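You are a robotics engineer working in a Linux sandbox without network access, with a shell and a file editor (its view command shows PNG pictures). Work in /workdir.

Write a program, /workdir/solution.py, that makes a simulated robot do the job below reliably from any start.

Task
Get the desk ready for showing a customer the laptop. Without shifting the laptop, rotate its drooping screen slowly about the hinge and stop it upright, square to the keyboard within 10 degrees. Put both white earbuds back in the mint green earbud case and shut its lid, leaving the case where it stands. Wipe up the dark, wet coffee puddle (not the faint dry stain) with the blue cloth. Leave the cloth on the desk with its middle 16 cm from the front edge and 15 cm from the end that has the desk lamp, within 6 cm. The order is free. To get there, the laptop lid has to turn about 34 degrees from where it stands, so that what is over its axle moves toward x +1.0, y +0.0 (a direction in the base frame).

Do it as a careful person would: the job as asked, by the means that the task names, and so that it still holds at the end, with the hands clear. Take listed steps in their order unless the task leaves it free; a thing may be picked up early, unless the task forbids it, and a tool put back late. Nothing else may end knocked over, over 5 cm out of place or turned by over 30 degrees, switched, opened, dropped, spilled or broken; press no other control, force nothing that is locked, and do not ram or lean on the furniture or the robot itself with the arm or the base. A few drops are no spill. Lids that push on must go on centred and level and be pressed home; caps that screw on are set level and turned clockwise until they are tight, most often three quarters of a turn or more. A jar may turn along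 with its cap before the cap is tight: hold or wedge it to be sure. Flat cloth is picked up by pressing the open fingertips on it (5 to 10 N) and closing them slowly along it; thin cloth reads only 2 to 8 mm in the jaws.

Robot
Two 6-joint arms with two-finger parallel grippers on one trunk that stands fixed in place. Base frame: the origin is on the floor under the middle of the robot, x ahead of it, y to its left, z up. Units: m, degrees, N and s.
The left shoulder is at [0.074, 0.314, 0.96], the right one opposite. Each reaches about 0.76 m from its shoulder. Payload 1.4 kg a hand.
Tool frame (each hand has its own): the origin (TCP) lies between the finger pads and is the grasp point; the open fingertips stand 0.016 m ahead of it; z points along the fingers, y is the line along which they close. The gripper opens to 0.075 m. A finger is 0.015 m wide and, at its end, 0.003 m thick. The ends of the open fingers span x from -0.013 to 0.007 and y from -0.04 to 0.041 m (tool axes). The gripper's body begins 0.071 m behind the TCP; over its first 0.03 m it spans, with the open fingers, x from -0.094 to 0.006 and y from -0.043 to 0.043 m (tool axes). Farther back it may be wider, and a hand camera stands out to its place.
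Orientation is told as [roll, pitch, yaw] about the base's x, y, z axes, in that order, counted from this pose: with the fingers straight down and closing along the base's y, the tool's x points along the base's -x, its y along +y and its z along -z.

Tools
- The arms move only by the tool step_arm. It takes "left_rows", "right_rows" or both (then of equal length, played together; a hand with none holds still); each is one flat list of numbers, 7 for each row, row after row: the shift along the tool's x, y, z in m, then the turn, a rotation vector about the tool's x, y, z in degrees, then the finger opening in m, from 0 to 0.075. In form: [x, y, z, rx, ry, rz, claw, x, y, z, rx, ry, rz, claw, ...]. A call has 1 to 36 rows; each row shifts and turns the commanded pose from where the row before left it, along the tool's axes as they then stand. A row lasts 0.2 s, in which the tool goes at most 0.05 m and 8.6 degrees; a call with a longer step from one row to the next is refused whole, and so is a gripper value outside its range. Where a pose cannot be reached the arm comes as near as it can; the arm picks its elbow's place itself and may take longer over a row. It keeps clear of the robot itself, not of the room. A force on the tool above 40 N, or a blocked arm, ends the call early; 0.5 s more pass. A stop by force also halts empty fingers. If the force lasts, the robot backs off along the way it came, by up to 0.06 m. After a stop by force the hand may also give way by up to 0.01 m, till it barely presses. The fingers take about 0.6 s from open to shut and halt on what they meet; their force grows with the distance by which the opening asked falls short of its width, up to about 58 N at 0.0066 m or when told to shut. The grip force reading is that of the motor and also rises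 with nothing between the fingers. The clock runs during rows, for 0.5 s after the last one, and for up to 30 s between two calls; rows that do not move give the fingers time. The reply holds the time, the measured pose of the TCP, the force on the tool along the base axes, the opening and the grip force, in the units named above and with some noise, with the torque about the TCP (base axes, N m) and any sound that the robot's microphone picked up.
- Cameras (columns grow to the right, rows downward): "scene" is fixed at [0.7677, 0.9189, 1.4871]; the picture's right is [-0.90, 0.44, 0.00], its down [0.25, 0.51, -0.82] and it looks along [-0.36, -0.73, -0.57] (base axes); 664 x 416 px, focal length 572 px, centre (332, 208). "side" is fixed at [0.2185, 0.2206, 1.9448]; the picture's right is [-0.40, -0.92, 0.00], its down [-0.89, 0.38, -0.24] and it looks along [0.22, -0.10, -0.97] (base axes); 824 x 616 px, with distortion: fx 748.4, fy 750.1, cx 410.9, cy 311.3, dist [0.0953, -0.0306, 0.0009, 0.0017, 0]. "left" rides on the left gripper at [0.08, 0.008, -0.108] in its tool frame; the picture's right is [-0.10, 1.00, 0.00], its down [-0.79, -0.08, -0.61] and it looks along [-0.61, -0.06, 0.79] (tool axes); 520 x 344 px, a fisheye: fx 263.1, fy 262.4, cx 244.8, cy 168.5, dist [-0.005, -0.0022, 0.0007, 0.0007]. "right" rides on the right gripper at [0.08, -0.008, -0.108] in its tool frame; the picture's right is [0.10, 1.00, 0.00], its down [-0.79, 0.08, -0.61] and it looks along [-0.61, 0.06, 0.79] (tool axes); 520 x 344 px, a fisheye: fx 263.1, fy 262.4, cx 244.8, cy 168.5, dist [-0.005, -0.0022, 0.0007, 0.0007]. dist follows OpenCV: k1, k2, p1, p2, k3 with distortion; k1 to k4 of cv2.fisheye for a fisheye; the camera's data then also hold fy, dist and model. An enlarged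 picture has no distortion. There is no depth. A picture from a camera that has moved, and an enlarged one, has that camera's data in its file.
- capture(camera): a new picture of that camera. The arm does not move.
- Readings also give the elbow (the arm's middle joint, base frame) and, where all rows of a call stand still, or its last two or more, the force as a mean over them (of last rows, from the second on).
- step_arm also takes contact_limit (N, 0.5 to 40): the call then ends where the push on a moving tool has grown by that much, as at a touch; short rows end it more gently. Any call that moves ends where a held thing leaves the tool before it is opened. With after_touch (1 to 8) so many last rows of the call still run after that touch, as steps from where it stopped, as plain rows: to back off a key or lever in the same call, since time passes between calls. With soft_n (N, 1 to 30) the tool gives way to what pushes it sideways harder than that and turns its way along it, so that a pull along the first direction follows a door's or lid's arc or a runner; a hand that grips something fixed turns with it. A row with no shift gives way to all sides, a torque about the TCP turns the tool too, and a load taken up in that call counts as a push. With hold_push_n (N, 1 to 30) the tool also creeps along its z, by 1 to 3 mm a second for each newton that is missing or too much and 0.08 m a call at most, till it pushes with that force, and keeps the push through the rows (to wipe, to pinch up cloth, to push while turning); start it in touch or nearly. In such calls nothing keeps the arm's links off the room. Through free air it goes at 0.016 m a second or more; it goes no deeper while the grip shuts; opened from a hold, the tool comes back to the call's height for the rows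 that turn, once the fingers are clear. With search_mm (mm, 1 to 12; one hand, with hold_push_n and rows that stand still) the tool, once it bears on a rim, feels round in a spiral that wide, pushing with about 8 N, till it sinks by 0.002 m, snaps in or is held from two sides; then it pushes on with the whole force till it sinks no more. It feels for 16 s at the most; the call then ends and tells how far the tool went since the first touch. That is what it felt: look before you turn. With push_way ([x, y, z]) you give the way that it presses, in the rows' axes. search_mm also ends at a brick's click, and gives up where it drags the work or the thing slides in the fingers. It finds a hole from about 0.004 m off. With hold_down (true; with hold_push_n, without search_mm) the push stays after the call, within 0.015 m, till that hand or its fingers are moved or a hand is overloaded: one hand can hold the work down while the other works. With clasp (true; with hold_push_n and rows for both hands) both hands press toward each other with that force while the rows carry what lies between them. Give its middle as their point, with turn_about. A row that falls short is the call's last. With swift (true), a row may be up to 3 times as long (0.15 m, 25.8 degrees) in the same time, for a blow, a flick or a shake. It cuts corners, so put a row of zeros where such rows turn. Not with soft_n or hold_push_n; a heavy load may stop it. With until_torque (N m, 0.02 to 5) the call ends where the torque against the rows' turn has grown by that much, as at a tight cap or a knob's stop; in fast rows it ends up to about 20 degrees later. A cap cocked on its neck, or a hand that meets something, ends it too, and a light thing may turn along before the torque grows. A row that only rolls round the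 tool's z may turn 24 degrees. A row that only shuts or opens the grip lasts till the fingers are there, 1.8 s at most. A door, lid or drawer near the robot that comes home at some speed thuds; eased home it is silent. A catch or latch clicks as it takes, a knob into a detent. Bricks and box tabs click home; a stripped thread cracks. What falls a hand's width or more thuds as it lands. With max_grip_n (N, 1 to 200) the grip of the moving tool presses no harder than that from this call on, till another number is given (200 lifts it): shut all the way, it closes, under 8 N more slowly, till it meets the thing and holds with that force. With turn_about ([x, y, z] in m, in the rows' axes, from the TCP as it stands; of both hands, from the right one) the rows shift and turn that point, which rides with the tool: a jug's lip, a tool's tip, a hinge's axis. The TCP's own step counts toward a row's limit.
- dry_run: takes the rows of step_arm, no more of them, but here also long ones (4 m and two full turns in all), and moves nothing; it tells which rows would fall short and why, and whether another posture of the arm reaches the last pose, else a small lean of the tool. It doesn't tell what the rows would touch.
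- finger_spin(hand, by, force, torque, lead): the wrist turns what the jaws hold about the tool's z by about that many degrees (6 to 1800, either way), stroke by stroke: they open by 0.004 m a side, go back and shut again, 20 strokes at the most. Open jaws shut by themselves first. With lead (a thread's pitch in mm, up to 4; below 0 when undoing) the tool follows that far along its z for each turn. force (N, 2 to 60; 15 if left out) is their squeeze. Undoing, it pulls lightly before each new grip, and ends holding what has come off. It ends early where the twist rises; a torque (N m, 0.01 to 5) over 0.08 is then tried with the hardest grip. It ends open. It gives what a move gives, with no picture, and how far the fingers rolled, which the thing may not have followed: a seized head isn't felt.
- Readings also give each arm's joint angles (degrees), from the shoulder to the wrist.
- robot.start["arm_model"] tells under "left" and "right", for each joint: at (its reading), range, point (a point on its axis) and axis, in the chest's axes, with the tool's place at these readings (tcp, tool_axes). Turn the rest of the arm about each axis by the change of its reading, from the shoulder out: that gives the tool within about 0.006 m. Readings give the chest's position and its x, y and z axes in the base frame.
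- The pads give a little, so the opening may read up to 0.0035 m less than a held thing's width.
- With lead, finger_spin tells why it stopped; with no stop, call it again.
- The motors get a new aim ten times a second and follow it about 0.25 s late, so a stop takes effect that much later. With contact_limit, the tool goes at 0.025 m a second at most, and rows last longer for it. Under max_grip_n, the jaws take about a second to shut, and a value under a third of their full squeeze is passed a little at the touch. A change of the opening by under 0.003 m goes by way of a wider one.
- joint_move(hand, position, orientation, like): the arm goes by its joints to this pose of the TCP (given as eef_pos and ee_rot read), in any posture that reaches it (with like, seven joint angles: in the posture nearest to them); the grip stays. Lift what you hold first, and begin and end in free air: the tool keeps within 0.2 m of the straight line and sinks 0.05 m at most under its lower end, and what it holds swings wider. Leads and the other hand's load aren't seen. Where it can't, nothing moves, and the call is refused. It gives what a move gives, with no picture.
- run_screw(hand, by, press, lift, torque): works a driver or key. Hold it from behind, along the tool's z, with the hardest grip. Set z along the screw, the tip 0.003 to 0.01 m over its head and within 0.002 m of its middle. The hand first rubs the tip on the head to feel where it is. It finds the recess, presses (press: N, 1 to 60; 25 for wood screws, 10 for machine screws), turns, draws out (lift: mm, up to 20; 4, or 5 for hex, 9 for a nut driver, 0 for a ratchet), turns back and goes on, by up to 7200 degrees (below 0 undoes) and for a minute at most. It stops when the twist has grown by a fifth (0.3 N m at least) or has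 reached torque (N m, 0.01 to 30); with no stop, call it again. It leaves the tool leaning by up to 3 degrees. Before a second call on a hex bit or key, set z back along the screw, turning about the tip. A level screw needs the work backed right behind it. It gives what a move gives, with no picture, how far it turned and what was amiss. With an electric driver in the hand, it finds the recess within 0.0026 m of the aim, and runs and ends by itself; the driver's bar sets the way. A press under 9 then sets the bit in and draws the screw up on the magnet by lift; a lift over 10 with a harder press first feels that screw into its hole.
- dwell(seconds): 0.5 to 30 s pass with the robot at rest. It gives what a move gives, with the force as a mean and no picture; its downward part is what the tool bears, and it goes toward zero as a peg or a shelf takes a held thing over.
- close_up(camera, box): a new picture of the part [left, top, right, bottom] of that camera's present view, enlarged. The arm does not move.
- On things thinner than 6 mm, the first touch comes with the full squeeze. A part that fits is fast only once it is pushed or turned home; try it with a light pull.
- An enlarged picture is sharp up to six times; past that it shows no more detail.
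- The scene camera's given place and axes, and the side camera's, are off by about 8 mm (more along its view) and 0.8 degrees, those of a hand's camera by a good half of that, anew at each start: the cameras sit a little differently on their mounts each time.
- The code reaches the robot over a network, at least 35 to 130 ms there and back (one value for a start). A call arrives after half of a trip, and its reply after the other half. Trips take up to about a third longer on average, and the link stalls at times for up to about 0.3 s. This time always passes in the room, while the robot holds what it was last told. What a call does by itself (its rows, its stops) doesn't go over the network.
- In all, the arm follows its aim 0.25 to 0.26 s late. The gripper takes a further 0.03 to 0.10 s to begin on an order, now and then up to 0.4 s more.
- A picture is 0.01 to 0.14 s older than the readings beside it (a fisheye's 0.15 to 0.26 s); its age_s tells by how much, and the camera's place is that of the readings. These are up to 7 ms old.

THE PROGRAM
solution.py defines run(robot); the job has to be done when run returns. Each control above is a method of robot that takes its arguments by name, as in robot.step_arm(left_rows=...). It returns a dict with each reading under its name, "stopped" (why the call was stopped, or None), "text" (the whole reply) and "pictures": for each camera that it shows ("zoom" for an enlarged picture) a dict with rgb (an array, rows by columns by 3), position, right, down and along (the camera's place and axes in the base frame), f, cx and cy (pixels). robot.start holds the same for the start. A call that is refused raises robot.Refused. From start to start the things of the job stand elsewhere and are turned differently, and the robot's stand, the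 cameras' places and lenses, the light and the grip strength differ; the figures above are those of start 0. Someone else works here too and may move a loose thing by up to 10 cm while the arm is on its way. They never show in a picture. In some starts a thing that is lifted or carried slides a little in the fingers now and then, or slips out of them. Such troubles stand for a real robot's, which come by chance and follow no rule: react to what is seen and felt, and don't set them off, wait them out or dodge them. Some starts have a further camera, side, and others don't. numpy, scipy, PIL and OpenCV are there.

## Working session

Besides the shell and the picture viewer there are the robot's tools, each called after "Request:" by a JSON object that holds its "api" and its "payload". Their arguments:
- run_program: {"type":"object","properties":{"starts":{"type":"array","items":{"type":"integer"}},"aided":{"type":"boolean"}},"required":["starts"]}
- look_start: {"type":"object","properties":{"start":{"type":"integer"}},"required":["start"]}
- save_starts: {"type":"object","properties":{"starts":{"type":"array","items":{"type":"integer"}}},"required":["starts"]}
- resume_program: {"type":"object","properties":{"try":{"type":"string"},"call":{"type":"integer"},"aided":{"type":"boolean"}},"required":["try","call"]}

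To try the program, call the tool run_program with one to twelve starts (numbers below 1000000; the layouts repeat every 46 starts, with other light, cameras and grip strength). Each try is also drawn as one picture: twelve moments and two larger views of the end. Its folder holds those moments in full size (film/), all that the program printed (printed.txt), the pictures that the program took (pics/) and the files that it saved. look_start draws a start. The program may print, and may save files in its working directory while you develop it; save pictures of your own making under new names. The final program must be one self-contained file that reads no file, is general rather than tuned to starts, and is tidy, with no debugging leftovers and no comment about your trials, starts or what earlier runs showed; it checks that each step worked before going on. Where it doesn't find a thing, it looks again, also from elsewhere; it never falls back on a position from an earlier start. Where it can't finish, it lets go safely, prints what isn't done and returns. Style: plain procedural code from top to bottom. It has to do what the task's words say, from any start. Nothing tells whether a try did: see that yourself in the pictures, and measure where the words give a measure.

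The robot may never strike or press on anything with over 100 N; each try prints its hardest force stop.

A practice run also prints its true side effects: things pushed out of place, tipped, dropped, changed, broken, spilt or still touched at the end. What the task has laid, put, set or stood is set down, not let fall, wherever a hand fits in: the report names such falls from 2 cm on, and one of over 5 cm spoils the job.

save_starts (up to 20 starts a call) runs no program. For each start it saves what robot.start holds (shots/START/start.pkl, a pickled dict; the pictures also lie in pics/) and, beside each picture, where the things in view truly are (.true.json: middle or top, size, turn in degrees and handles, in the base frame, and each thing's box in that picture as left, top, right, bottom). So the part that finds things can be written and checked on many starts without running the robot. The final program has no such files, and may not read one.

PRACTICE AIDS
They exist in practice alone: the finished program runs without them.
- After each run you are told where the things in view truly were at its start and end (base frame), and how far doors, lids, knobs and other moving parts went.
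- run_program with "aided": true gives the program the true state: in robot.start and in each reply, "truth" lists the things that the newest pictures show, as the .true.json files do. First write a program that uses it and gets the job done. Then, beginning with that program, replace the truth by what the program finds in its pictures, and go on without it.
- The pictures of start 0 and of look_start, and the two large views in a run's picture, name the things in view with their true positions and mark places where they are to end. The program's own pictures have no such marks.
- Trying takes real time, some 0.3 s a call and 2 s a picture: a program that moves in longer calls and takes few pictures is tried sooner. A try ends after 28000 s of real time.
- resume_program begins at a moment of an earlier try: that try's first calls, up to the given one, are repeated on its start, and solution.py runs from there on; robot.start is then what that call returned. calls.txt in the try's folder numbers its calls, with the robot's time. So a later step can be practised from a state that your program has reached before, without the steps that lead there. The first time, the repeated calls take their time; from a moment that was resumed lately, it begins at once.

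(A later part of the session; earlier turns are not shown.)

```bash
cd /workdir && cat src/70_buds.py
```

```text
# ---------------------------------------------------------------- the earbuds and their case

def realign(known, seen):
    """Take over a closer look at a thing. Unless it has been moved, its neighbours were off by as much."""
    offset = (seen["at"] - known["at"]) * [1, 1, 0]
    stayed = np.linalg.norm(offset) < 0.04 and abs(wrap(seen["yaw"] - known["yaw"])) < 20
    for thing in [world["case"]] + world["buds"]:
        thing["at"] = thing["at"] + stayed * offset
    known.update(seen)
    return stayed


def rough_case(view):
    """The case as well as a view tells it: its pose, or else only its place."""
    case, place = find_case(view, angles=(LID_OPEN, 0)), find_mint(view)
    if case is None and place is not None:
        return dict(at=place, yaw=0.0, angle=LID_OPEN)
    return case


def see_case(robot, hand, angles=(LID_OPEN,)):
    """Measure the case through a hand's camera. Returns the view if the case is still about where it was."""
    known = world["case"]
    view = close_up(robot, hand, known["at"] + 0.012 * UP, 0.07)
    case = view and find_case(view, known, angles)
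    if not case:
        shift(robot, hand, 0.03 * UP)
        view = capture(robot, hand)
        case = find_case(view, known, angles) or find_case(view, None, angles)
    if not case:
        raise Trouble("the case is no longer where it was")
    return view if realign(known, case) else None


def inspect_case(robot, angles=(LID_OPEN,)):
    """A view of the case from close above; it is looked for anew if it has been moved."""
    for _ in range(4):
        place, lid_side = world["case"]["at"], heading(world["case"]["yaw"]) * (world["case"]["angle"] > 45)
        try:
            for height, hand in itertools.product((0.08, 0.14), nearest_first(place)):
                if overlook(robot, hand, place, height, lid_side):
                    view = see_case(robot, hand, angles)
                    if view:
                        return view
                    break
        except Trouble:
            world["case"] = search(robot, rough_case, "the case", place)
    raise Trouble("the case cannot be made out")


def look_into_case(robot):
    """Note where earbuds lie in the case. One that was put there and does not show is still reckoned with."""
    view, case = inspect_case(robot), world["case"]
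    seen = [bud for bud in trace_buds(view, case["at"] - 0.0055 * UP, 0.019, in_case=True) if bud["edges"] > 0.78][:2]
    world["seen in case"] = len(seen)
    if len(seen) >= len(world["packed"]):
        world["packed"] = [(bud_axis(bud["at"], bud["yaw"]) - case["at"]) * [1, 1, 0] @ turn(2, case["yaw"]) for bud in seen]
    return seen


def grip_point(R):
    """Where, in tool axes, the head of an earbud lies between the pads when the fingertips rest on the desk."""
    z = (BUD_Z - DESK_Z - tip_depth(R, 0.011) - 0.001 * R[..., 2, 0]) / R[..., 2, 2]
    return np.stack(np.broadcast_arrays(0.001, 0.0, z), -1)


def plan_grasp(hand, index):
    """The cost and tool axes of the best way to set the fingers astride an earbud's head, along its stem."""
    bud = world["buds"][index]
    flip, askew, tilt, lean = grid([0, 180], np.arange(-45, 46, 15), np.arange(-30, 43, 6), np.arange(-24, 25, 6))
    R = attitude(bud["yaw"] + flip + askew, tilt, lean)
    p = at_height(bud["at"], BUD_Z) - apply(R, grip_point(R))
    cost = (askew / 20) ** 2 + ((tilt - 10) / 20) ** 2 + (lean / 9) ** 2
    cost, k = best_pose(hand, np.array([p + 0.03 * UP, p]), R, cost, BUD_OPENING, ("desk", index))
    return cost, R[k]


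def plan_drop(hand, head, stem):
    """The best way to bring a held earbud (head and stem in tool axes) into the case, clear of any other in it:
    its cost, the tool's axes, and the earbud's axis as seen from the case."""
    case = world["case"]
    sides = np.linspace(-0.009, 0.009, 7) if world["packed"] else [-0.007, 0.007]
    swing, tilt, lean, aside = grid(np.arange(-180, 180, 15), np.arange(-24, 43, 6), np.arange(-18, 19, 6), sides)
    R = attitude(case["yaw"] + swing, tilt, lean)
    way = apply(R, stem)
    yaw = bearing(way) - case["yaw"]
    axis = bud_axis(aside[:, None] * heading(yaw + 90) - 0.009 * heading(yaw), yaw)
    cost = (way[:, 2] / 0.3) ** 2 + ((tilt - 10) / 25) ** 2 + (lean / 12) ** 2 + (swing / 130) ** 4 + (aside / 0.007) ** 2
    for other in world["packed"]:
        radii = np.array([0.006, 0.004, 0.003, 0.003, 0.003])
        gap = (np.linalg.norm(axis[:, :, None] - other, axis=-1) - radii - radii[:, None]).min((1, 2))
        cost += (np.maximum(0.005 - gap, 0) / 0.002) ** 2
    p = case["at"] + axis[:, 0] @ turn(2, case["yaw"]).T + 0.003 * UP - apply(R, head)
    cost, k = best_pose(hand, np.array([p + 0.025 * UP, p]), R, cost, 0.02, ("tub",))
    return cost, R[k], axis[k]


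def see_bud(robot, hand, reach):
    """Measure the first earbud from above through a hand's camera. Returns whether it still lies about as it did."""
    known = world["buds"][0]
    view = close_up(robot, hand, known["at"], reach + 0.02)
    found = trace_buds(view, known["at"], reach) if view else []
    found = [bud for bud in found if bud["edges"] > max(0.83, found[0]["edges"] - 0.12)]
    if not found:
        raise Trouble("no earbud lies where one was seen")
    bud = min(found, key=lambda bud: apart(bud["at"], known["at"]))
    return realign(known, dict(bud, at=range_bud(view, bud, [(known["at"], UP, 0.008)])))


def see_bud_between_fingers(robot, hand):
    """Measure the first earbud once more, while the fingertips rest on the desk beside it."""
    known, (p, R) = world["buds"][0], measured(hand)
    view = close_up(robot, hand, known["at"], 0.035)
    head_level = p + (BUD_Z - DESK_Z - tip_depth(R, now[hand + "_gripper_width"])) * UP
    for bud in trace_buds(view, known["at"], 0.016, np.array([known["yaw"]]), dark=1.0)[:1] if view else []:
        if bud["edges"] > 0.82:
            known["at"] = range_bud(view, bud, [(head_level, UP, 0.0013), (known["at"], unit(known["at"] - view["position"]), 0.003)])


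def pick_bud(robot, hand):
    """Home in on the first earbud, feel the desk beside it, and take it by its head.
    Returns its head and the way of its stem in tool axes."""
    bud = world["buds"][0]
    make_room(robot, hand)
    world["doubtful"].append(bud["at"])
    for _ in range(3):
        cost, R = plan_grasp(hand, 0)
        if not np.isfinite(cost):
            raise Trouble("the %s hand cannot get at an earbud" % hand)
        travel(robot, hand, bud["at"] + 0.07 * UP - R @ grip_point(R), R, BUD_OPENING, room=0.04)
        if see_bud(robot, hand, 0.045):
            break
    world["doubtful"].pop()
    cost, better = plan_grasp(hand, 0)
    R = better if np.isfinite(cost) else R
    travel(robot, hand, bud["at"] + 0.028 * UP - R @ grip_point(R), R, step=0.02, room=0.015)
    if not see_bud(robot, hand, 0.025):
        raise Trouble("an earbud was moved")
    p = bud["at"] - R @ grip_point(R)
    slide(robot, hand, p + 0.016 * UP, R, step=0.006)
    for attempt in range(4):
        p = touch_down(robot, hand, p, R, 4)
        see_bud_between_fingers(robot, hand)
        at, axes = measured(hand)
        miss = (bud["at"] - at - axes @ grip_point(axes)) * [1, 1, 0]
        across = miss @ axes[:, 1]
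        if attempt == 3 or (abs(across) < 0.005 and np.linalg.norm(miss - across * axes[:, 1]) < 0.002):
            break
        slide(robot, hand, p + 0.008 * UP, R, step=0.006)
        p = p + 0.65 * miss
        slide(robot, hand, p + 0.008 * UP, R, step=0.004)
    width = set_jaws(robot, hand, 0.0, rows=6, max_grip_n=14)
    del world["buds"][0]
    holding[hand] = (p, R)
    slide(robot, hand, p + 0.026 * UP, R, step=0.006)
    if not 0.007 < min(width, now[hand + "_gripper_width"]) < 0.0145:
        raise Trouble("an earbud was not caught by its head")
    return axes.T @ (bud["at"] - at) * [1, 0, 1], unit(axes.T @ heading(bud["yaw"]) * [1, 0.3, 1])


def drop_in_case(robot, hand, head, stem):
    """Carry the held earbud low over the desk, home in on the case, and let go inside its rim."""
    case = world["case"]
    for _ in range(3):
        cost, R, axis = plan_drop(hand, head, stem)
        if not np.isfinite(cost):
            break
        target = lambda: case["at"] + turn(2, case["yaw"]) @ axis[0] + 0.003 * UP - R @ head
        travel(robot, hand, target() + 0.025 * UP, R, step=0.02, room=0.025)
        if not see_case(robot, hand):
            continue
        if apart(target(), aim[hand][0]) > 0.004:
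            slide(robot, hand, target() + 0.025 * UP, R, step=0.006)
            if not see_case(robot, hand):
                continue
        slide(robot, hand, target() + 0.008 * UP, R, step=0.004)
        settle(robot, hand)
        slide(robot, hand, target(), R, step=0.003)
        settle(robot, hand)
        if now[hand + "_gripper_width"] < 0.003:
            raise Trouble("an earbud slipped out of the fingers")
        set_jaws(robot, hand, 0.018)
        del holding[hand]
        world["packed"].append(axis)
        shift(robot, hand, 0.06 * UP, step=0.008)
        return
    raise Trouble("the earbud cannot be brought into the case")


def hand_over(robot, hand, head):
    """Lay the held earbud on a free spot of the desk that both arms reach."""
    spots = desk_points(0.02).reshape(-1, 3)
    taken = np.vstack([world["puddle"][::20], world["cloth"][::20]] + [bud["at"] for bud in world["buds"]])
    room = np.linalg.norm((spots[:, None] - taken)[..., :2], axis=-1).min(1)
    inside = (spots - world["desk"]["at"]) @ heading(world["desk"]["yaw"])
    cost = np.max([np.linalg.norm((spots - SHOULDER[h])[:, :2], axis=1) for h in HANDS], 0)
    cost[(room < 0.06) | (inside < 0.05) | (np.linalg.norm(spots - world["case"]["at"], axis=1) < 0.1)] = np.inf
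    spot = spots[cost.argmin()]
    azimuth, tilt = grid(bearing(spot - SHOULDER[hand]) + np.arange(-90, 91, 10), np.arange(-10, 41, 5))
    R = attitude(azimuth, tilt)
    p = at_height(spot, BUD_Z + 0.002) - apply(R, head)
    other_way = bearing(spot - SHOULDER[HANDS[hand == "left"]])
    cost, k = best_pose(hand, p[None], R, (wrap(azimuth - other_way, 180) / 40) ** 2 + ((tilt - 15) / 20) ** 2, 0.032, ("desk",))
    if not np.isfinite(cost):
        raise Trouble("the earbud cannot be passed to the other hand")
    set_down(robot, hand, p[k], R[k])


def loose_buds(view):
    """The earbuds that a view plainly shows on the desk, or None. The case is noted from the same view."""
    world["case"] = find_case(view, world["case"]) or world["case"]
    buds = [bud for bud in find_buds(view) if bud["likeness"] > 0.82 and bud["contrast"] > 0.45
            and apart(bud["at"], world["case"]["at"]) > 0.03 and min(apart(bud["at"], SHOULDER[h]) for h in HANDS) < 0.7
            and sum(apart(bud["at"], place) < 0.03 for place in world["doubtful"]) < (2 if bud["likeness"] > 0.9 else 1)]
    return buds[:2 - world["seen in case"]] or None


def pack_bud(robot):
    """Take the first earbud from the desk into the case, or to where the other hand can do that."""
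    level = attitude(0, 10)
    grasp = {hand: plan_grasp(hand, 0)[0] for hand in HANDS}
    drop = {hand: plan_drop(hand, grip_point(level), level[0])[0] for hand in HANDS}
    hand = min(HANDS, key=lambda hand: grasp[hand] + min(drop[hand], 30))
    head, stem = pick_bud(robot, hand)
    if np.isfinite(plan_drop(hand, head, stem)[0]):
        drop_in_case(robot, hand, head, stem)
    else:
        hand_over(robot, hand, head)


def shut_lid(robot):
    """Sweep the closed fingertips up the back of the lid, over it and down, till it clicks home."""
    case = world["case"]
    path = np.array([(-0.015, 0.075), (-0.045, 0.064), (-0.045, 0.028), (-0.025, 0.032), (-0.012, 0.038), (0.0, 0.041),
                     (0.012, 0.04), (0.024, 0.034), (0.031, 0.022), (0.034, 0.01)])
    tips = lambda: case["at"] + (TUB_TO_HINGE - path[:, :1]) * heading(case["yaw"]) + path[:, 1:] * UP
    R = attitude(*grid(case["yaw"] + np.arange(0, 360, 15), np.arange(-25, 43, 5), np.arange(-25, 26, 5)))
    fingers = hand_balls(0)[0]
    from_tip = placed(fingers, -apply(R, TIP), R)
    overhang = ((fingers[:, 3] - from_tip @ heading(case["yaw"])) * (np.abs(from_tip[..., 2] - 0.0165) < 0.0085)).max(-1)
    points = tips()[[2, 1, 0, 6, 9], None] - apply(R, TIP)
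    cost = 400 * overhang + 4 * (1 + R[:, 2, 2])
    cost, k, hand = min((*best_pose(hand, points, R, cost, 0.0, ("lid", "tub"), 0.012), hand) for hand in HANDS)
    if not np.isfinite(cost):
        raise Trouble("neither hand can get at the lid of the case")
    R = R[k]
    make_room(robot, hand)
    travel(robot, hand, tips()[0] - R @ TIP, R, 0.0, room=0.03)
    if not see_case(robot, hand, (0, 40, LID_OPEN)):
        return
    points = tips() - R @ TIP
    for p in points[1:3]:
        slide(robot, hand, p, R, step=0.008)
    settle(robot, hand)
    for p in points[3:]:
        slide(robot, hand, p, R, step=0.004)
    slide(robot, hand, points[-1], R, step=0.003, rest=1, force=-3 * UP)
    slide(robot, hand, points[-1] + 0.06 * UP, R, step=0.008)


def pack_buds(robot):
    """Go on till the case is seen to hold both earbuds, or both were put in and none is left on the desk."""
    reason = None
    look_into_case(robot)
    for _ in range(8):
        try:
            world["buds"] = search(robot, loose_buds, "a further earbud")
        except Trouble:
            if len(world["packed"]) < 2:
                raise
            return
        try:
            pack_bud(robot)
        except Trouble as trouble:
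            reason = trouble
            let_go(robot)
        look_into_case(robot)
        if world["seen in case"] == 2:
            return
    raise Trouble("%d of 2 earbuds are seen in the case: %s" % (world["seen in case"], reason))


def pack_case(robot):
    world.update(packed=[], doubtful=[], buds=[])
    find_cloth_and_puddle(robot)
    world["case"] = search(robot, rough_case, "the case")
    pack_buds(robot)
    world["buds"] = []
    for _ in range(4):
        shut_lid(robot)
        inspect_case(robot, (0, 40, LID_OPEN))
        if world["case"]["angle"] < 4:
            return
    raise Trouble("the lid of the case stands open by %.0f degrees" % world["case"]["angle"])
```

```bash
cd /workdir && cat dev/build.sh dev/e_f.py dev/e_n.py dev/devlib.py dev/off.py dev/ed.py dev/t25.py dev/show.py dev/ends.py; ls runs | tail -30; nproc
```

```text
#!/bin/bash
# build.sh [exp file]: library + dev helpers + experiment, or the final program
cd /workdir
if [ -n "$1" ]; then cat src/*.py dev/devlib.py "$1" > solution.py; python3 dev/names.py; else cat src/*.py > solution.py; python3 dev/names.py all; fi
python3 -m py_compile solution.py && wc -l solution.py
real_run=run
def run(robot):
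    robot=instrument(robot)
    watch('get_ready',lambda r,*a:'%s %s %s'%(desc(world['desk']),mm(mount['left']),mm(mount['right'])))
    watch('lay_cloth',lambda r,ro,h:'%s %s tip %s'%(h,att(aim[h][1]),mm((aim[h][0]+aim[h][1]@TIP-world['desk']['at'])@turn(2,world['desk']['yaw']))[:2]))
    watch('drag_cloth',lambda r,ro,h:'%s %s'%(h,att(aim[h][1])))
    watch('wipe',lambda r,ro,h,*a:'%s %s'%(h,att(aim[h][1])))
    real_run(robot)
    TAG[0]='end'
    c=fixed_cameras()[0]
    if 'case' in world: close_up(robot,c,world['case']['at'],0.06)
    if 'puddle' in world: close_up(robot,c,world['puddle'].mean(0),0.12)
real_run=run
def run(robot):
    del robot.start["pictures"]["side"]
    robot=instrument(robot)
    watch('get_ready',lambda r,*a:'%s %s %s'%(desc(world['desk']),mm(mount['left']),mm(mount['right'])))
    watch('lay_cloth',lambda r,ro,h:'%s %s tip %s'%(h,att(aim[h][1]),mm((aim[h][0]+aim[h][1]@TIP-world['desk']['at'])@turn(2,world['desk']['yaw']))[:2]))
    watch('drag_cloth',lambda r,ro,h:'%s %s'%(h,att(aim[h][1])))
    watch('wipe',lambda r,ro,h,*a:'%s %s'%(h,att(aim[h][1])))
    real_run(robot)
    TAG[0]='end'
    c=fixed_cameras()[0]
    if 'case' in world: close_up(robot,c,world['case']['at'],0.06)
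    if 'puddle' in world: close_up(robot,c,world['puddle'].mean(0),0.12)

# ---------------------------------------------------------------- DEV
import pickle, time
np.set_printoptions(precision=4,suppress=True,linewidth=200)
def truth_of(reply):
    th={'buds':[]}
    for t in reply.get('truth',[]):
        k=t['name']
        if k=='white earbud': th['buds'].append(t)
        elif k=='mint earbud case' and 'top' in t: th['slot']=t
        else: th[k]=t
    return th
def true_world(th):
    w={}
    if 'laptop lid' in th:
        l=th['laptop lid'];w['laptop']=dict(at=np.array(l['pivot']),yaw=np.degrees(np.arctan2(-l['axis'][0],l['axis'][1])),angle=l['now'])
    if 'mint earbud case lid' in th:
        c=th['mint earbud case lid'];yaw=np.degrees(np.arctan2(-c['axis'][0],c['axis'][1]))
        w['case']=dict(at=np.array(c['pivot'])-0.026*heading(yaw),yaw=yaw,angle=c['now'])
    w['buds']=[dict(at=at_height(b['centre'],BUD_Z)-0.008*heading(b['yaw']-90),yaw=b['yaw']-90) for b in th['buds']]
    if 'desk front corner' in th:
        c=th['desk front corner'];yaw=c['yaw']+90
        w['desk']=dict(at=np.array(c['top'])+turn(2,yaw)@[-0.14,-0.27,0],yaw=yaw)
    return w
def begin(robot):
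    now.update(robot.start)
    for h in HANDS: aim[h]=sent[h]=measured(h);jaws[h]=0.075 if now[h+'_gripper_width']>0.07 else now[h+'_gripper_width']
def say(tag,h):
    p,R=measured(h)
    print(f"{tag}: t={now['t']} p={p} e={(p-aim[h][0])*1000} F={now[h+'_contact_force']} w={now[h+'_gripper_width']} gf={now[h+'_grip_force']} stop={now['stopped']}",*[l for l in now['text'].split('\n') if 'sound' in l or 'heard' in l or 'microphone' in l])
def dproj(c,P):
    d=np.asarray(P)-c['position'];X=np.array([d@c['right'],d@c['down'],d@c['along']])
    if c.get('model')=='fisheye':
        r=np.hypot(X[0],X[1]);return c['f']*X[:2]/r*np.arctan2(r,X[2])+[c['cx'],c['cy']]
    return c['f']*X[:2]/X[2]+[c['cx'],c['cy']]
FIX={}
def peek(robot,cam,P,half=0.15):
    if cam in HANDS or cam not in FIX: FIX[cam]=robot.start['pictures'].get(cam) if cam not in HANDS else None
    if FIX[cam] is None: FIX[cam]=robot.capture(camera=cam)['pictures'][cam]
    c=FIX[cam];u,v=dproj(c,P);H,W=c['rgb'].shape[:2]
    hh=min(half*c['f']/np.linalg.norm(P-c['position']),H/2-1);hw=min(hh*W/H,W/2-1) if cam not in HANDS else hh
    u=np.clip(u,hw,W-hw);v=np.clip(v,hh,H-hh)
    return robot.close_up(camera=cam,box=[int(u-hw),int(v-hh),int(u+hw),int(v+hh)])
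def note_cameras(pictures):
    lenses.update(pictures)
    for h in HANDS:
        p,R=measured(h);c=pictures[h]
        camera_in_hand[h]=(R.T@(c['position']-p),R.T@np.column_stack([c[k] for k in('right','down','along')]))
REC=[]
def record(robot):
    """keep every picture with the state at that time"""
    import copy
    class Rec:
        start=robot.start;Refused=robot.Refused
        def __getattr__(s,k):
            f=getattr(robot,k)
            def g(**kw):
                r=f(**kw)
                if r.get('pictures'):
                    REC.append(1);pickle.dump(dict(reply=r,now={k:v for k,v in now.items() if k!='pictures'},kw=kw,world=copy.deepcopy(world),mount=dict(mount),cih=dict(camera_in_hand),aim=dict(aim),tag=TAG[0],holding=dict(holding)),open('rec%03d.pkl'%len(REC),'wb'))
                return r
            return g
    pickle.dump(robot.start,open('start.pkl','wb'))
    return Rec()
TAG=['']

T0=[0]
def trace_calls(*names):
    """log entry and exit of the named functions"""
    for n in names:
        def wrapf(f,n=n):
            def g(*a,**k):
                old=TAG[0];TAG[0]=n
                try: return f(*a,**k)
                except Trouble as e:
                    if not hasattr(e,'told'): LOG('TROUBLE in',old,n,':',e);e.told=1
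                    raise
                finally: TAG[0]=old
            return g
        globals()[n]=wrapf(globals()[n])
def LOG(*a):
    with open('log.txt','a') as f: print('%.0f'%now.get('t',0),'#%d'%len(REC),*a,file=f)
def watch(name,fmt):
    f=globals()[name]
    def g(*a,**k):
        r=f(*a,**k);LOG(name,fmt(r,*a));return r
    globals()[name]=g
def mm(v): return np.round(np.asarray(v)*1e3,1)
def desc(c): return c and ' '.join('%s=%s'%(k[:2],' '.join('%.1f'%x for x in mm(v)) if k=='at' else '%.3g'%v) for k,v in c.items() if not('edges' in c and k in('contrast','likeness')))
def att(R): return 'az %.0f tilt %.0f lean %.0f'%(bearing(-R[:,0]),np.degrees(np.arcsin(-R[2,0])),np.degrees(np.arcsin(R[2,1])))
def instrument(robot):
    trace_calls(*[n for n in 'look_at_laptop turn_screen see_case inspect_case see_bud see_bud_between_fingers pick_bud drop_in_case hand_over loose_buds pack_bud shut_lid search travel send fetch_cloth pinch_cloth drag_cloth wipe lay_cloth'.split() if n in globals()])
    watch('look_at_laptop',lambda r,*a:desc(r))
    watch('see_case',lambda r,ro,h,*a:'%s %s %s err %s'%(bool(r),h[0],desc(world['case']),mm(measured(h)[0]-aim[h][0])))
    watch('see_bud',lambda r,ro,h,*a:'%s %s %s'%(r,h[0],desc(world['buds'][0])))
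    watch('see_bud_between_fingers',lambda r,ro,h,*a:'%s miss %s'%(mm(world['buds'][0]['at']),mm((world['buds'][0]['at']-measured(h)[0])@measured(h)[1]-grip_point(measured(h)[1]))))
    watch('loose_buds',lambda r,*a:r and [desc(b) for b in r])
    watch('look_into_case',lambda r,*a:[(mm((b['at']-world['case']['at'])@turn(2,world['case']['yaw']))[:2].tolist(),round(float(wrap(b['yaw']-world['case']['yaw']))),round(float(b['edges']),2)) for b in r])
    watch('pick_bud',lambda r,ro,h,*a:'%s %s head %s stem %s w %s'%(h,att(aim[h][1]),mm(r[0]),r[1].round(2),now[h+'_gripper_width']))
    watch('drop_in_case',lambda r,ro,h,*a:'%s %s body %s'%(h,att(aim[h][1]),mm(world['packed'][-1][[0,-1],:2]).tolist()))
    watch('settle',lambda r,ro,h,*a:'%s %s %s'%(TAG[0],att(aim[h][1]),mm(measured(h)[0]-aim[h][0])))
    if 'wipe' in globals():
        D=lambda p:mm((p-world['desk']['at'])@turn(2,world['desk']['yaw']))[:2]
        watch('touch_down',lambda r,ro,h,p,R,n:'%s %s want %s err %s F %s'%(TAG[0],h[0],mm(p),mm(measured(h)[0]-p),now[h+'_contact_force']))
        watch('come_over_cloth',lambda r,ro,h,*a:'%s %s'%(h,mm(r)))
        watch('find_cloth',lambda r,v:r[0] is not None and '%s %s area %.0f share %.2f'%(v['camera'],D(r[0].mean(0)),len(r[0])*.09,r[1]))
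        watch('find_puddle',lambda r,v:r is not None and '%s %s area %.0f'%(v['camera'],D(r.mean(0)),len(r)*.04))
        watch('look_for_coffee',lambda r,ro,v:r is not None and '%s %s area %.1f'%(v['camera'],len(r) and D(r.mean(0)),len(r)*.04))
        watch('pinch_cloth',lambda r,ro,h,*a:'%s w %s'%(h,now[h+'_gripper_width']))
    s0=send
    def s1(*a,**k):
        try: s0(*a,**k)
        finally:
            for l in now['text'].split('\n'):
                if 'heard' in l: LOG(l)
    globals()['send']=s1
    return record(robot)
# offline harness: from off import * ; S = the solution's library
import sys,types,glob,numpy as np,cv2
sys.path.insert(0,'/workdir/dev')
from tr import *
np.set_printoptions(precision=4,suppress=True,linewidth=200)
S=types.ModuleType('S');exec(compile(''.join(open(f).read() for f in sorted(glob.glob('/workdir/src/*.py')))+open('/workdir/dev/devlib.py').read(),'S','exec'),S.__dict__)
def reset():
    for d in(S.now,S.aim,S.sent,S.jaws,S.world,S.mount,S.lenses,S.camera_in_hand): d.clear()
def load(s,cams=('side','scene','left','right')):
    reset();st=start(s);S.begin(types.SimpleNamespace(start=st));S.note_cameras(st['pictures'])
    return {c:S.read_picture(c,st['pictures'][c]) for c in cams},S.true_world(truth(s)),truth(s)
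def sheet(ims,cols,out='/workdir/view/a.png',w=None):
    if w: ims=[cv2.resize(i,(w,int(w*i.shape[0]/i.shape[1])),interpolation=cv2.INTER_AREA if i.shape[1]>w else cv2.INTER_CUBIC) for i in ims]
    h=max(i.shape[0] for i in ims);w=max(i.shape[1] for i in ims)
    ims=[np.pad(i,((0,h-i.shape[0]),(0,w-i.shape[1]),(0,0))) for i in ims]
    while len(ims)%cols: ims.append(np.zeros_like(ims[0]))
    cv2.imwrite(out,np.vstack([np.hstack(ims[i:i+cols]) for i in range(0,len(ims),cols)])[:,:,::-1])
def label(im,t): im=np.ascontiguousarray(im);cv2.putText(im,str(t),(4,20),0,0.6,(255,255,0),2);return im
def outline(im,mask,c=(255,0,0)):
    im=np.ascontiguousarray(im).copy();cv2.drawContours(im,cv2.findContours(mask.astype(np.uint8),cv2.RETR_LIST,cv2.CHAIN_APPROX_NONE)[0],-1,c,1);return im
def rec(path):
    """state and view of one recorded picture"""
    d=pickle.load(open(path,'rb'));reset();S.now.update(d.get('now') or fake_now(d));S.now.update(d['reply']);S.world.update(d['world']);S.mount.update(d['mount']);S.camera_in_hand.update(d['cih']);S.aim.update(d['aim'])
    S.holding.clear();S.holding.update(d.get('holding') or {h:1 for h in S.HANDS if 0.003<S.now[h+'_gripper_width']<0.015})
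    cam=d['kw']['camera'];pic=d['reply']['pictures'];pic=pic.get('zoom',pic.get(cam))
    return S.read_picture(cam,pic),d
def run_truth(folder):
    return S.true_world(truth(int(folder.rstrip('/').split('start')[-1])%46))
def fake_now(d):
    n={}
    for h in S.HANDS:
        p,R=d['aim'][h];c=d['reply']['pictures'].get(h)
        if c: R=np.column_stack([c[k] for k in('right','down','along')])@d['cih'][h][1].T;p=c['position']-R@d['cih'][h][0]
        n[h+'_eef_pos']=p;n[h+'_ee_rot']=S.Rotation.from_matrix(R@S.attitude(0,0)).as_euler('xyz',degrees=True);n[h+'_gripper_width']=0.075
    return n
def sub(f,a,b):
    f='/workdir/'+f;s=open(f).read();assert s.count(a)==1,(f,a,s.count(a));open(f,'w').write(s.replace(a,b))
from off import *
# t25.py run:id ... cloth detections, whole picture
ims=[]
for a in sys.argv[1:]:
    r,i=a.split(':');v,d=rec(f'/workdir/runs/{r}/rec{int(i):03d}.pkl');c,sh=S.find_cloth(v)
    im=outline(v['rgb'],v['clear'])
    for pts,col in((c,(0,255,0)),(S.world.get('cloth'),(255,255,0))):
        if pts is None: continue
        m=np.zeros(im.shape[:2],np.uint8);u=np.int32(S.project(v,pts));m[u[:,1].clip(0,m.shape[0]-1),u[:,0].clip(0,m.shape[1]-1)]=1;m=cv2.morphologyEx(m,cv2.MORPH_CLOSE,np.ones((9,9)));im=outline(im,m,col)
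    ims.append(label(im,f'{a[4:]} {v["camera"]} {sh:.2f} {0 if c is None else len(c)*.09:.0f}'))
sheet(ims,3,w=500)
from off import *
# show.py run cols width ids...
ims=[]
for i in sys.argv[4:]:
    v,d=rec(glob.glob(f'/workdir/runs/{sys.argv[1]}*/rec{int(i):03d}.pkl')[0] if '_' not in sys.argv[1] else f'/workdir/runs/{sys.argv[1]}/rec{int(i):03d}.pkl')
    ims.append(label(outline(v['rgb'],v['clear']),f"{i} {v['camera']} {d['tag']}"))
sheet(ims,int(sys.argv[2]),w=int(sys.argv[3]))
from off import *
# ends.py RUNPREFIX : last two pictures (case, puddle place) of each try
ims=[]
for d in sorted(glob.glob(f'/workdir/runs/{sys.argv[1]}_start*')):
    for f in sorted(glob.glob(d+'/rec*.pkl'))[-2:]:
        v,_=rec(f);ims.append(label(v['rgb'].copy(),d.split('start')[-1]))
sheet(ims,4,w=int(sys.argv[2]) if len(sys.argv)>2 else 380)
020_start9
021_start3
021_start8
022_start3
022_start42
022_start5
022_start7
023_start5
023_start58
023_start67
023_start80
023_start86
023_start91
024_start48
024_start53
024_start63
024_start75
025_start53
026_start61
026_start73
026_start88
026_start99
027_start107
027_start145
027_start46
027_start49
027_start51
027_start64
027_start71
027_start89
2
```

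```bash
cd /workdir && cat runs/027_start71/log.txt | cut -c1-220 | head -220
```

```text
5 #3 get_ready at=320.3 -323.8 750.0 ya=0.0174 [-2.1  1.3 -0.7] [ 1.6 -2.9 -4.9]
14 #4 look_at_laptop at=560.9 457.1 767.0 ya=1.11 an=55.1
43 #5 look_at_laptop at=562.1 457.0 767.0 ya=1.29 an=89.5
48 #6 find_puddle scene [ 88.7 508. ] area 35
48 #7 find_cloth scene [372.1 328.7] area 226 share 0.86
55 #8 find_cloth False
57 #9 find_cloth right [393.3 359.2] area 286 share 0.94
74 #11 see_case True l at=441.9 92.8 770.6 ya=101 an=101 mi=0.66 sh=1 err [ 0.6  0.7 -3.3]
74 #11 look_into_case []
83 #12 loose_buds ['at=532.8 142.4 755.6 ya=3 co=0.847 li=0.964', 'at=503.2 87.7 755.6 ya=117 co=0.835 li=0.955']
92 #13 see_bud True l at=530.8 157.6 757.7 ya=10 ed=1.05
95 #14 see_bud True l at=532.8 158.3 757.8 ya=8 ed=1.04
100 #14 touch_down pick_bud l want [531.5 158.1 769. ] err [-5.3  1.7 -3.1] F [-0.5, -0.8, 6.5]
100 #15 see_bud_between_fingers [533.  157.5 755.5] miss [-5.3 -3.5  0.2]
105 #15 touch_down pick_bud l want [535.2 156.4 765.9] err [-1.5  0.3 -0.1] F [-0.7, -0.5, 7.3]
105 #16 see_bud_between_fingers [533.3 156.8 755.2] miss [ 1.6  0.2 -1. ]
110 #16 pick_bud left az 10 tilt 12 lean -0 head [ 2.6  0.  10.3] stem [-0.98 -0.01  0.21] w 0.011
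115 #17 see_case True l at=440.0 91.9 765.2 ya=100 an=110 mi=0.352 sh=0.461 err [-0.6  1.  -3.4]
122 #17 settle drop_in_case az 70 tilt 24 lean 0 [ 1.1 -0.1 -0.2]
128 #17 settle drop_in_case az 70 tilt 24 lean 0 [-0.8  0.3 -0.7]
132 #17 drop_in_case left az 70 tilt 24 lean 0 body [[-4.2, 10.6], [12.2, 0.9]]
139 #18 see_case True l at=440.3 95.2 770.2 ya=99.5 an=109 mi=0.388 sh=1 err [ 2.6 -0.9 -2.7]
139 #18 look_into_case [([-0.5, 9.2], -41, 1.03)]
148 #19 loose_buds ['at=503.2 87.7 755.6 ya=117 co=0.839 li=0.957']
156 #20 see_bud True l at=501.5 104.5 758.9 ya=124 ed=1.05
159 #21 see_bud True l at=502.9 106.3 758.6 ya=124 ed=1.05
165 #21 touch_down pick_bud l want [502.2 107.4 769.8] err [-6.1  2.  -3.4] F [1.9, -1.1, 7.8]
165 #22 see_bud_between_fingers [502.4 103.8 756.2] miss [-7.1  2.2  0.3]
169 #22 touch_down pick_bud l want [505.9 104.5 766.4] err [-2.9  2.  -0.2] F [0.5, -0.4, 6.8]
169 #23 see_bud_between_fingers [502.6 102.7 755.8] miss [-1.8 -2.5 -0.4]
175 #23 pick_bud left az -56 tilt 12 lean 0 head [-0.8 -0.  10.8] stem [ 0.98 -0.   -0.2 ] w 0.0112
182 #24 see_case True l at=437.9 91.4 765.5 ya=98.8 an=110 mi=0.384 sh=0.629 err [-0.6  1.2 -2.9]
186 #24 settle drop_in_case az 52 tilt 24 lean 5 [-0.4 -0.7  0.2]
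192 #24 settle drop_in_case az 52 tilt 24 lean 5 [ 0.7 -0.7  0.2]
195 #24 drop_in_case left az 52 tilt 24 lean 5 body [[2.3, -10.6], [-11.4, 2.6]]
202 #25 see_case True l at=439.9 95.1 770.6 ya=99.3 an=109 mi=0.369 sh=1 err [ 0.1  1.6 -5. ]
202 #25 look_into_case [([2.5, -8.9], 137, 1.03), ([0.6, 10.3], -43, 1.03)]
208 #26 see_case True l at=435.1 93.4 758.8 ya=99.1 an=110 mi=0.333 sh=1 err [ 0.6  1.  -2.2]
217 #26 settle shut_lid az 9 tilt 0 lean -15 [-0.8  1.1 -1.8]
227 #26 heard: click
235 #27 see_case True l at=439.9 87.9 770.1 ya=99.1 an=2.13 mi=0.266 sh=1 err [ 0.9  1.  -1.4]
243 #28 find_puddle scene [ 88.7 506.8] area 35
243 #29 find_cloth scene [371.7 328.6] area 229 share 0.86
251 #30 find_cloth False
253 #31 find_cloth right [394.5 361.3] area 285 share 0.92
274 #32 TROUBLE in  drag_cloth : the cloth is no longer where it was
287 #33 find_cloth scene [371.9 328.8] area 228 share 0.85
295 #34 find_cloth left [365.5 344.4] area 203 share 0.75
309 #35 find_cloth right [390.1 362.3] area 283 share 0.94
316 #37 look_for_coffee scene [ 94.5 509.7] area 58.2
331 #38 TROUBLE in  drag_cloth : the cloth is no longer where it was
345 #39 find_cloth scene [372.1 328.8] area 225 share 0.85
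352 #40 find_cloth left [363.  346.6] area 203 share 0.77
367 #41 find_cloth right [390.4 361.9] area 285 share 0.94
374 #43 look_for_coffee scene [ 94.5 509.7] area 58.2
388 #44 TROUBLE in  drag_cloth : the cloth is no longer where it was
402 #45 find_cloth scene [371.9 328.7] area 229 share 0.86
409 #46 find_cloth left [362.3 347.1] area 204 share 0.77
423 #47 find_cloth right [390.6 361.9] area 284 share 0.94
430 #49 look_for_coffee scene [ 94.5 509.7] area 58.2
444 #50 TROUBLE in  drag_cloth : the cloth is no longer where it was
458 #51 find_cloth scene [372.  328.8] area 228 share 0.85
465 #52 find_cloth left [363.  346.4] area 211 share 0.77
480 #53 find_cloth right [388.9 360.8] area 283 share 0.95
487 #55 look_for_coffee scene [ 94.5 509.7] area 58.2
501 #56 come_over_cloth left [-12. -18.   0.]
506 #56 touch_down drag_cloth l want [676.2  49.9 768.3] err [-0.9  1.5 -5.7] F [-4.7, 0.9, 6.5]
511 #56 drag_cloth left az -112 tilt -0 lean 40
525 #57 find_cloth scene [321.9 339.9] area 235 share 1.00
525 #59 look_for_coffee scene [ 94.5 509.7] area 58.0
537 #60 come_over_cloth left [-24.  24.   0.]
545 #60 touch_down pinch_cloth l want [592.3  55.7 770.2] err [-2.   2.2 -7.9] F [-5.3, 1.7, 13.4]
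557 #60 pinch_cloth left w 0.0058
568 #60 touch_down wipe l want [397.  182.1 784.8] err [-12.2   3.5 -14. ] F [-2.9, -0.6, 14.6]
591 #60 wipe left az 12 tilt 24 lean 0
596 #62 look_for_coffee scene [ 57.8 480. ] area 0.8
608 #62 touch_down wipe l want [362.5 150.4 785.4] err [ -8.3   1.6 -12.2] F [-2.1, 0.1, 11.1]
623 #62 wipe left az 21 tilt 18 lean 0
628 #64 look_for_coffee scene 0 area 0.0
637 #64 touch_down lay_cloth l want [ 465.4 -157.1  782.2] err [-0.4  1.2 -9.2] F [1.4, -2.0, 4.6]
643 #64 lay_cloth left az -48 tilt 42 lean 0 tip [152. 159.]
652 #65 find_cloth scene [153.2 130.7] area 96 share 1.00
652 #67 look_for_coffee scene 0 area 0.0
```

```bash
cd /workdir && ls runs/027_start107 | grep -v rec; ls runs/027_start107/film | head -20; grep -h "lay_cloth\|get_ready" runs/02[4-7]*/log.txt | head -0; for d in runs/02[4-7]*; do echo == $d; grep "get_ready\| lay_cloth [lr][ei]" $d/log.txt | cut -c1-100; grep find_cloth $d/log.txt | tail -1; done
```

```text
calls.txt
film
film.png
log.txt
pics
printed.txt
solution.py
start.pkl
00_0s.png
01_46s.png
02_83s.png
03_119s.png
04_167s.png
05_236s.png
06_341s.png
07_406s.png
08_425s.png
09_475s.png
10_495s.png
11_506s.png
== runs/024_start48
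5 #4 get_ready at=307.2 -381.7 750.0 ya=-0.804 [0.6 0.8 2.9] [ 3.  -1.5 -0.8]
398 #41 lay_cloth right az 9 tilt 24 lean -0 tip [145.2 147.4]
403 #42 find_cloth side [140.5 127.6] area 148
== runs/024_start53
5 #4 get_ready at=-79.2 -456.4 750.0 ya=-44.7 [-2.6  3.   4.6] [-3.1 -4.   1.9]
619 #64 lay_cloth right az -94 tilt -6 lean 0 tip [150.2 161.3]
651 #74 find_cloth False
== runs/024_start63
4 #4 get_ready at=316.1 -478.8 750.0 ya=0.223 [ 3.8  0.4 -5.7] [ 7.5 -0.5 -6.8]
340 #32 lay_cloth right az -4 tilt 24 lean 0 tip [145.  151.1]
345 #33 find_cloth side [150.9 127.2] area 132
== runs/024_start75
4 #4 get_ready at=311.0 -462.2 750.0 ya=-0.665 [-0.7 -2.8  3.2] [-2.1  0.5 10.2]
301 #32 lay_cloth right az -2 tilt 24 lean 0 tip [145.  150.3]
306 #33 find_cloth side [151.5 163.4] area 110
== runs/025_start53
== runs/026_start61
4 #4 get_ready at=-114.9 -480.0 750.0 ya=-44.9 [-1.4 -2.9 -6. ] [-8.5 -2.7 11. ]
353 #39 lay_cloth right az -66 tilt -12 lean -0 tip [148.8 134.4]
356 #41 find_cloth scene [157.8 106.8] area 109 share 1.00
== runs/026_start73
5 #4 get_ready at=363.6 -324.1 750.0 ya=-0.0106 [-3.8  1.1  0.3] [ 3.5  0.4 -5.2]
380 #40 lay_cloth right az 15 tilt 24 lean -0 tip [148.4 146.9]
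386 #41 find_cloth side [156.8 152.3] area 109 share 1.00
== runs/026_start88
5 #4 get_ready at=-101.9 -487.9 750.0 ya=-44.7 [3.8 3.1 0.8] [ 0.4  1.  -2.9]
320 #33 lay_cloth right az -56 tilt -12 lean 0 tip [168.2 152.4]
326 #36 find_cloth right [173.8 140.8] area 105 share 0.82
== runs/026_start99
4 #4 get_ready at=-80.8 -440.2 750.0 ya=-45.5 [-6.8  1.6  4.4] [-4.1 -2.9  8.9]
404 #35 lay_cloth right az -81 tilt -6 lean -0 tip [170.3 137. ]
448 #41 lay_cloth right az -81 tilt -6 lean -0 tip [170.3 137. ]
561 #56 lay_cloth right az -81 tilt -6 lean -0 tip [170.3 137. ]
622 #62 lay_cloth right az -81 tilt -6 lean -0 tip [170.3 137. ]
647 #73 find_cloth False
== runs/027_start107
4 #3 get_ready at=-120.6 -468.5 750.0 ya=-45 [ 0.7  2.6 -2.4] [-4.7 -0.3  1.9]
393 #41 lay_cloth right az -64 tilt -12 lean -0 tip [168.7 134. ]
466 #57 lay_cloth right az -64 tilt -12 lean -0 tip [168.7 134. ]
503 #74 find_cloth right [186.3 132. ] area 100 share 0.69
== runs/027_start145
4 #3 get_ready at=-61.8 -458.7 750.0 ya=-45.6 [-8.3 -4.8  4.3] [-1.2  6.4  6.5]
356 #36 lay_cloth right az -64 tilt -6 lean -0 tip [168.6 133.7]
362 #38 find_cloth right [187.6  99.9] area 98 share 0.71
== runs/027_start46
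5 #3 get_ready at=363.3 -383.6 750.0 ya=-0.00602 [ 4.2  3.4 -1.3] [ 1.5  5.6 -0.8]
351 #38 lay_cloth right az 8 tilt 24 lean -0 tip [148.1 148.3]
356 #39 find_cloth scene [136.3 143. ] area 162 share 1.00
== runs/027_start49
5 #3 get_ready at=348.7 -431.5 750.0 ya=-0.578 [-1.8  4.3 -2.7] [-8.7 -1.6  3.7]
343 #35 lay_cloth right az 2 tilt 24 lean 0 tip [148.  149.4]
348 #36 find_cloth scene [144.1 145.7] area 114 share 1.00
== runs/027_start51
5 #3 get_ready at=353.1 -420.8 750.0 ya=-1.91 [-1.3 -0.4 -0.3] [-3.  -0.2  8.8]
583 #80 find_cloth right [342.3 323.1] area 182 share 1.00
== runs/027_start64
5 #3 get_ready at=366.7 -306.9 750.0 ya=-0.613 [-0.   0.3  1.6] [-1.7  5.2 -0.1]
345 #37 lay_cloth right az 13 tilt 30 lean 0 tip [148.3 112.2]
351 #38 find_cloth scene [174.3 130.3] area 119 share 1.00
== runs/027_start71
5 #3 get_ready at=320.3 -323.8 750.0 ya=0.0174 [-2.1  1.3 -0.7] [ 1.6 -2.9 -4.9]
643 #64 lay_cloth left az -48 tilt 42 lean 0 tip [152. 159.]
652 #65 find_cloth scene [153.2 130.7] area 96 share 1.00
== runs/027_start89
5 #3 get_ready at=364.8 -376.3 750.0 ya=-0.779 [-3.1 -1.8  4.6] [-3.   0.3  8. ]
357 #40 lay_cloth right az 9 tilt 24 lean -0 tip [148.2 148. ]
363 #41 find_cloth scene [158. 124.] area 161 share 1.00
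```

```bash
cd /workdir && sed -n '/find_puddle/,$p' runs/027_start107/log.txt | grep -v "see_\|settle\|pick_bud\|drop_in\|loose_buds\|look_into" | cut -c1-200 | head -120
```

```text
70 #7 find_puddle scene [ 94.2 516.5] area 48
70 #8 find_cloth scene [381.2 334.6] area 236 share 0.89
76 #9 find_cloth False
78 #10 find_cloth right [358.1 337.3] area 200 share 0.78
226 #29 heard: click
262 #33 find_puddle scene [ 94.4 516.9] area 49
262 #34 find_cloth scene [381.3 334.6] area 235 share 0.89
267 #35 find_cloth False
269 #36 find_cloth right [358.  337.4] area 199 share 0.78
272 #37 come_over_cloth right [-24.  24.   0.]
279 #37 touch_down pinch_cloth r want [ 356.5 -473.9  772.8] err [ -7.4   4.  -14.2] F [-2.2, 1.4, 12.8]
291 #37 pinch_cloth right w 0.0065
308 #37 touch_down wipe r want [ 319.  -184.   785.4] err [ -7.1  -2.3 -15.2] F [-3.2, -0.9, 11.5]
331 #37 wipe right az 117 tilt 18 lean 0
341 #39 look_for_coffee scene [124.3 487.9] area 1.4
357 #39 touch_down wipe r want [ 304.3 -227.3  784.8] err [-16.8  -5.4 -19.7] F [-3.7, -1.3, 15.3]
372 #39 wipe right az 64 tilt 24 lean 0
379 #41 look_for_coffee scene 0 area 0.0
387 #41 touch_down lay_cloth r want [  95.1 -525.   785.5] err [-2.   1.1  1.8] F [-1.0, 0.5, 5.7]
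393 #41 lay_cloth right az -64 tilt -12 lean -0 tip [168.7 134. ]
396 #42 find_cloth scene [195.9  77.8] area 114 share 1.00
396 #44 look_for_coffee scene 0 area 0.0
402 #45 TROUBLE in  pinch_cloth : the cloth is no longer where it was
406 #46 find_cloth scene [196.   77.9] area 114 share 1.00
406 #48 look_for_coffee scene 0 area 0.0
411 #49 TROUBLE in  pinch_cloth : the cloth is no longer where it was
415 #50 find_cloth scene [195.8  78.2] area 116 share 1.00
415 #52 look_for_coffee scene 0 area 0.0
420 #53 TROUBLE in  pinch_cloth : the cloth is no longer where it was
424 #54 find_cloth scene [195.8  78.3] area 116 share 1.00
424 #56 look_for_coffee scene 0 area 0.0
430 #57 come_over_cloth right [36. 12.  0.]
436 #57 touch_down pinch_cloth r want [ 103.9 -536.7  772.8] err [-2.4 10.6 -1.9] F [-2.7, 0.8, 16.1]
441 #57 TROUBLE in pinch_cloth send : what the right hand held slipped out
450 #57 pinch_cloth right w 0.009
460 #57 touch_down lay_cloth r want [  95.1 -525.   785.5] err [-3.2 -0.2 -0.3] F [0.1, 0.1, 7.1]
466 #57 lay_cloth right az -64 tilt -12 lean -0 tip [168.7 134. ]
469 #58 find_cloth scene [157.2  86.6] area 105 share 0.95
472 #59 find_cloth right [176.5 124. ] area 82 share 0.64
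475 #61 look_for_coffee scene 0 area 0.0
478 #62 TROUBLE in  pinch_cloth : the cloth is no longer where it was
480 #63 find_cloth scene [157.1  85.1] area 103 share 0.95
483 #64 find_cloth right [185.  132.4] area 100 share 0.67
485 #66 look_for_coffee scene 0 area 0.0
488 #67 TROUBLE in  pinch_cloth : the cloth is no longer where it was
490 #68 find_cloth scene [156.7  86. ] area 103 share 0.95
493 #69 find_cloth right [185.8 132.2] area 101 share 0.68
495 #71 look_for_coffee scene 0 area 0.0
498 #72 TROUBLE in  pinch_cloth : the cloth is no longer where it was
501 #73 find_cloth scene [157.1  86.5] area 105 share 0.95
503 #74 find_cloth right [186.3 132. ] area 100 share 0.69
505 #76 look_for_coffee scene 0 area 0.0
```

View /workdir/runs/027_start107/film.png

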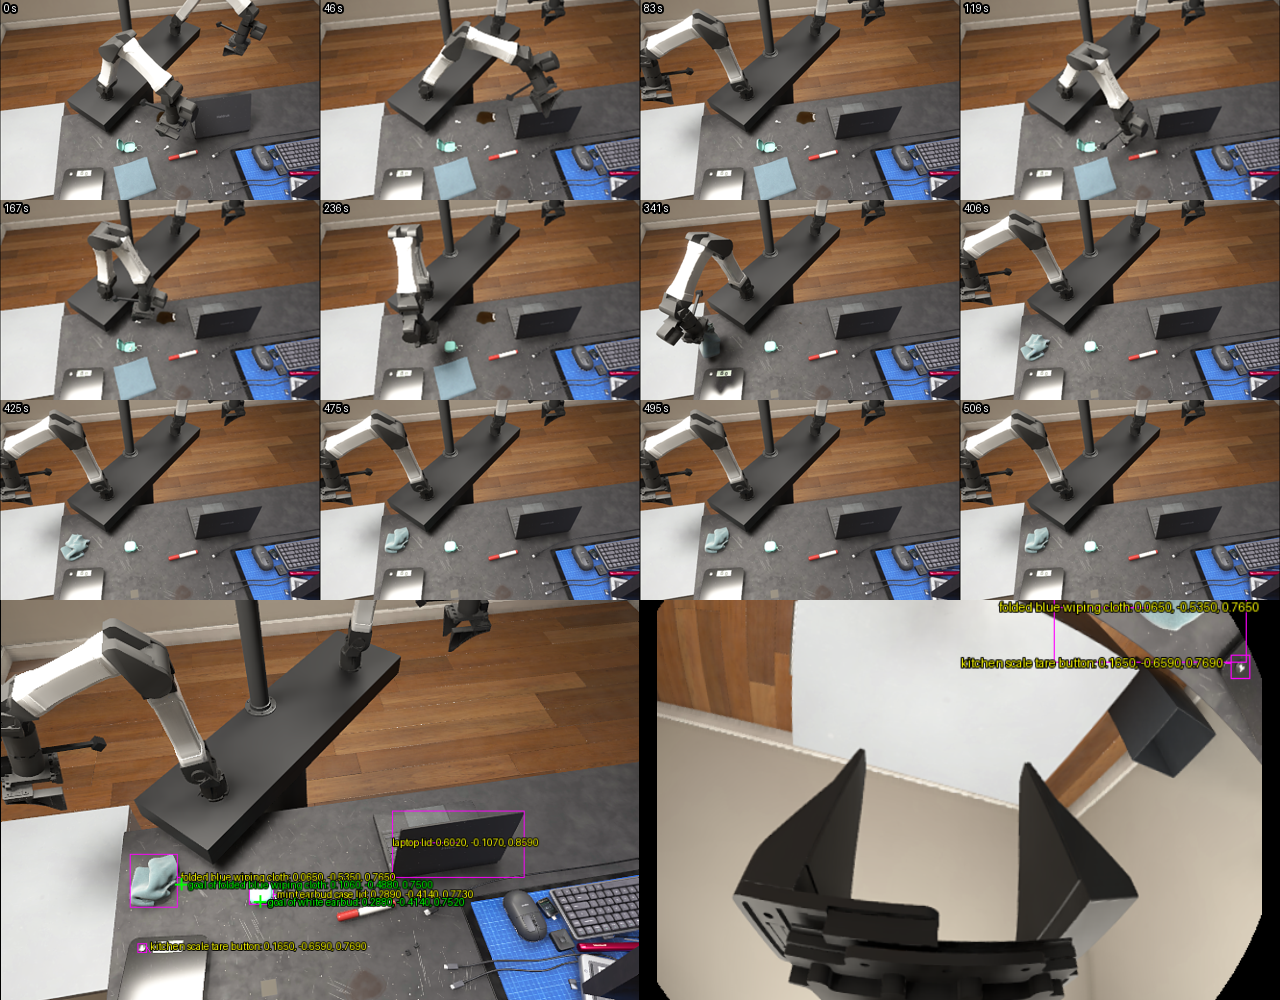

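```bash
cd /workdir/dev && python3 t25.py 027_start107:42 027_start107:45 027_start107:57 027_start107:58 027_start107:59 027_start107:62 027_start107:64 027_start145:37 027_start145:38
```

```text
(no output)
```

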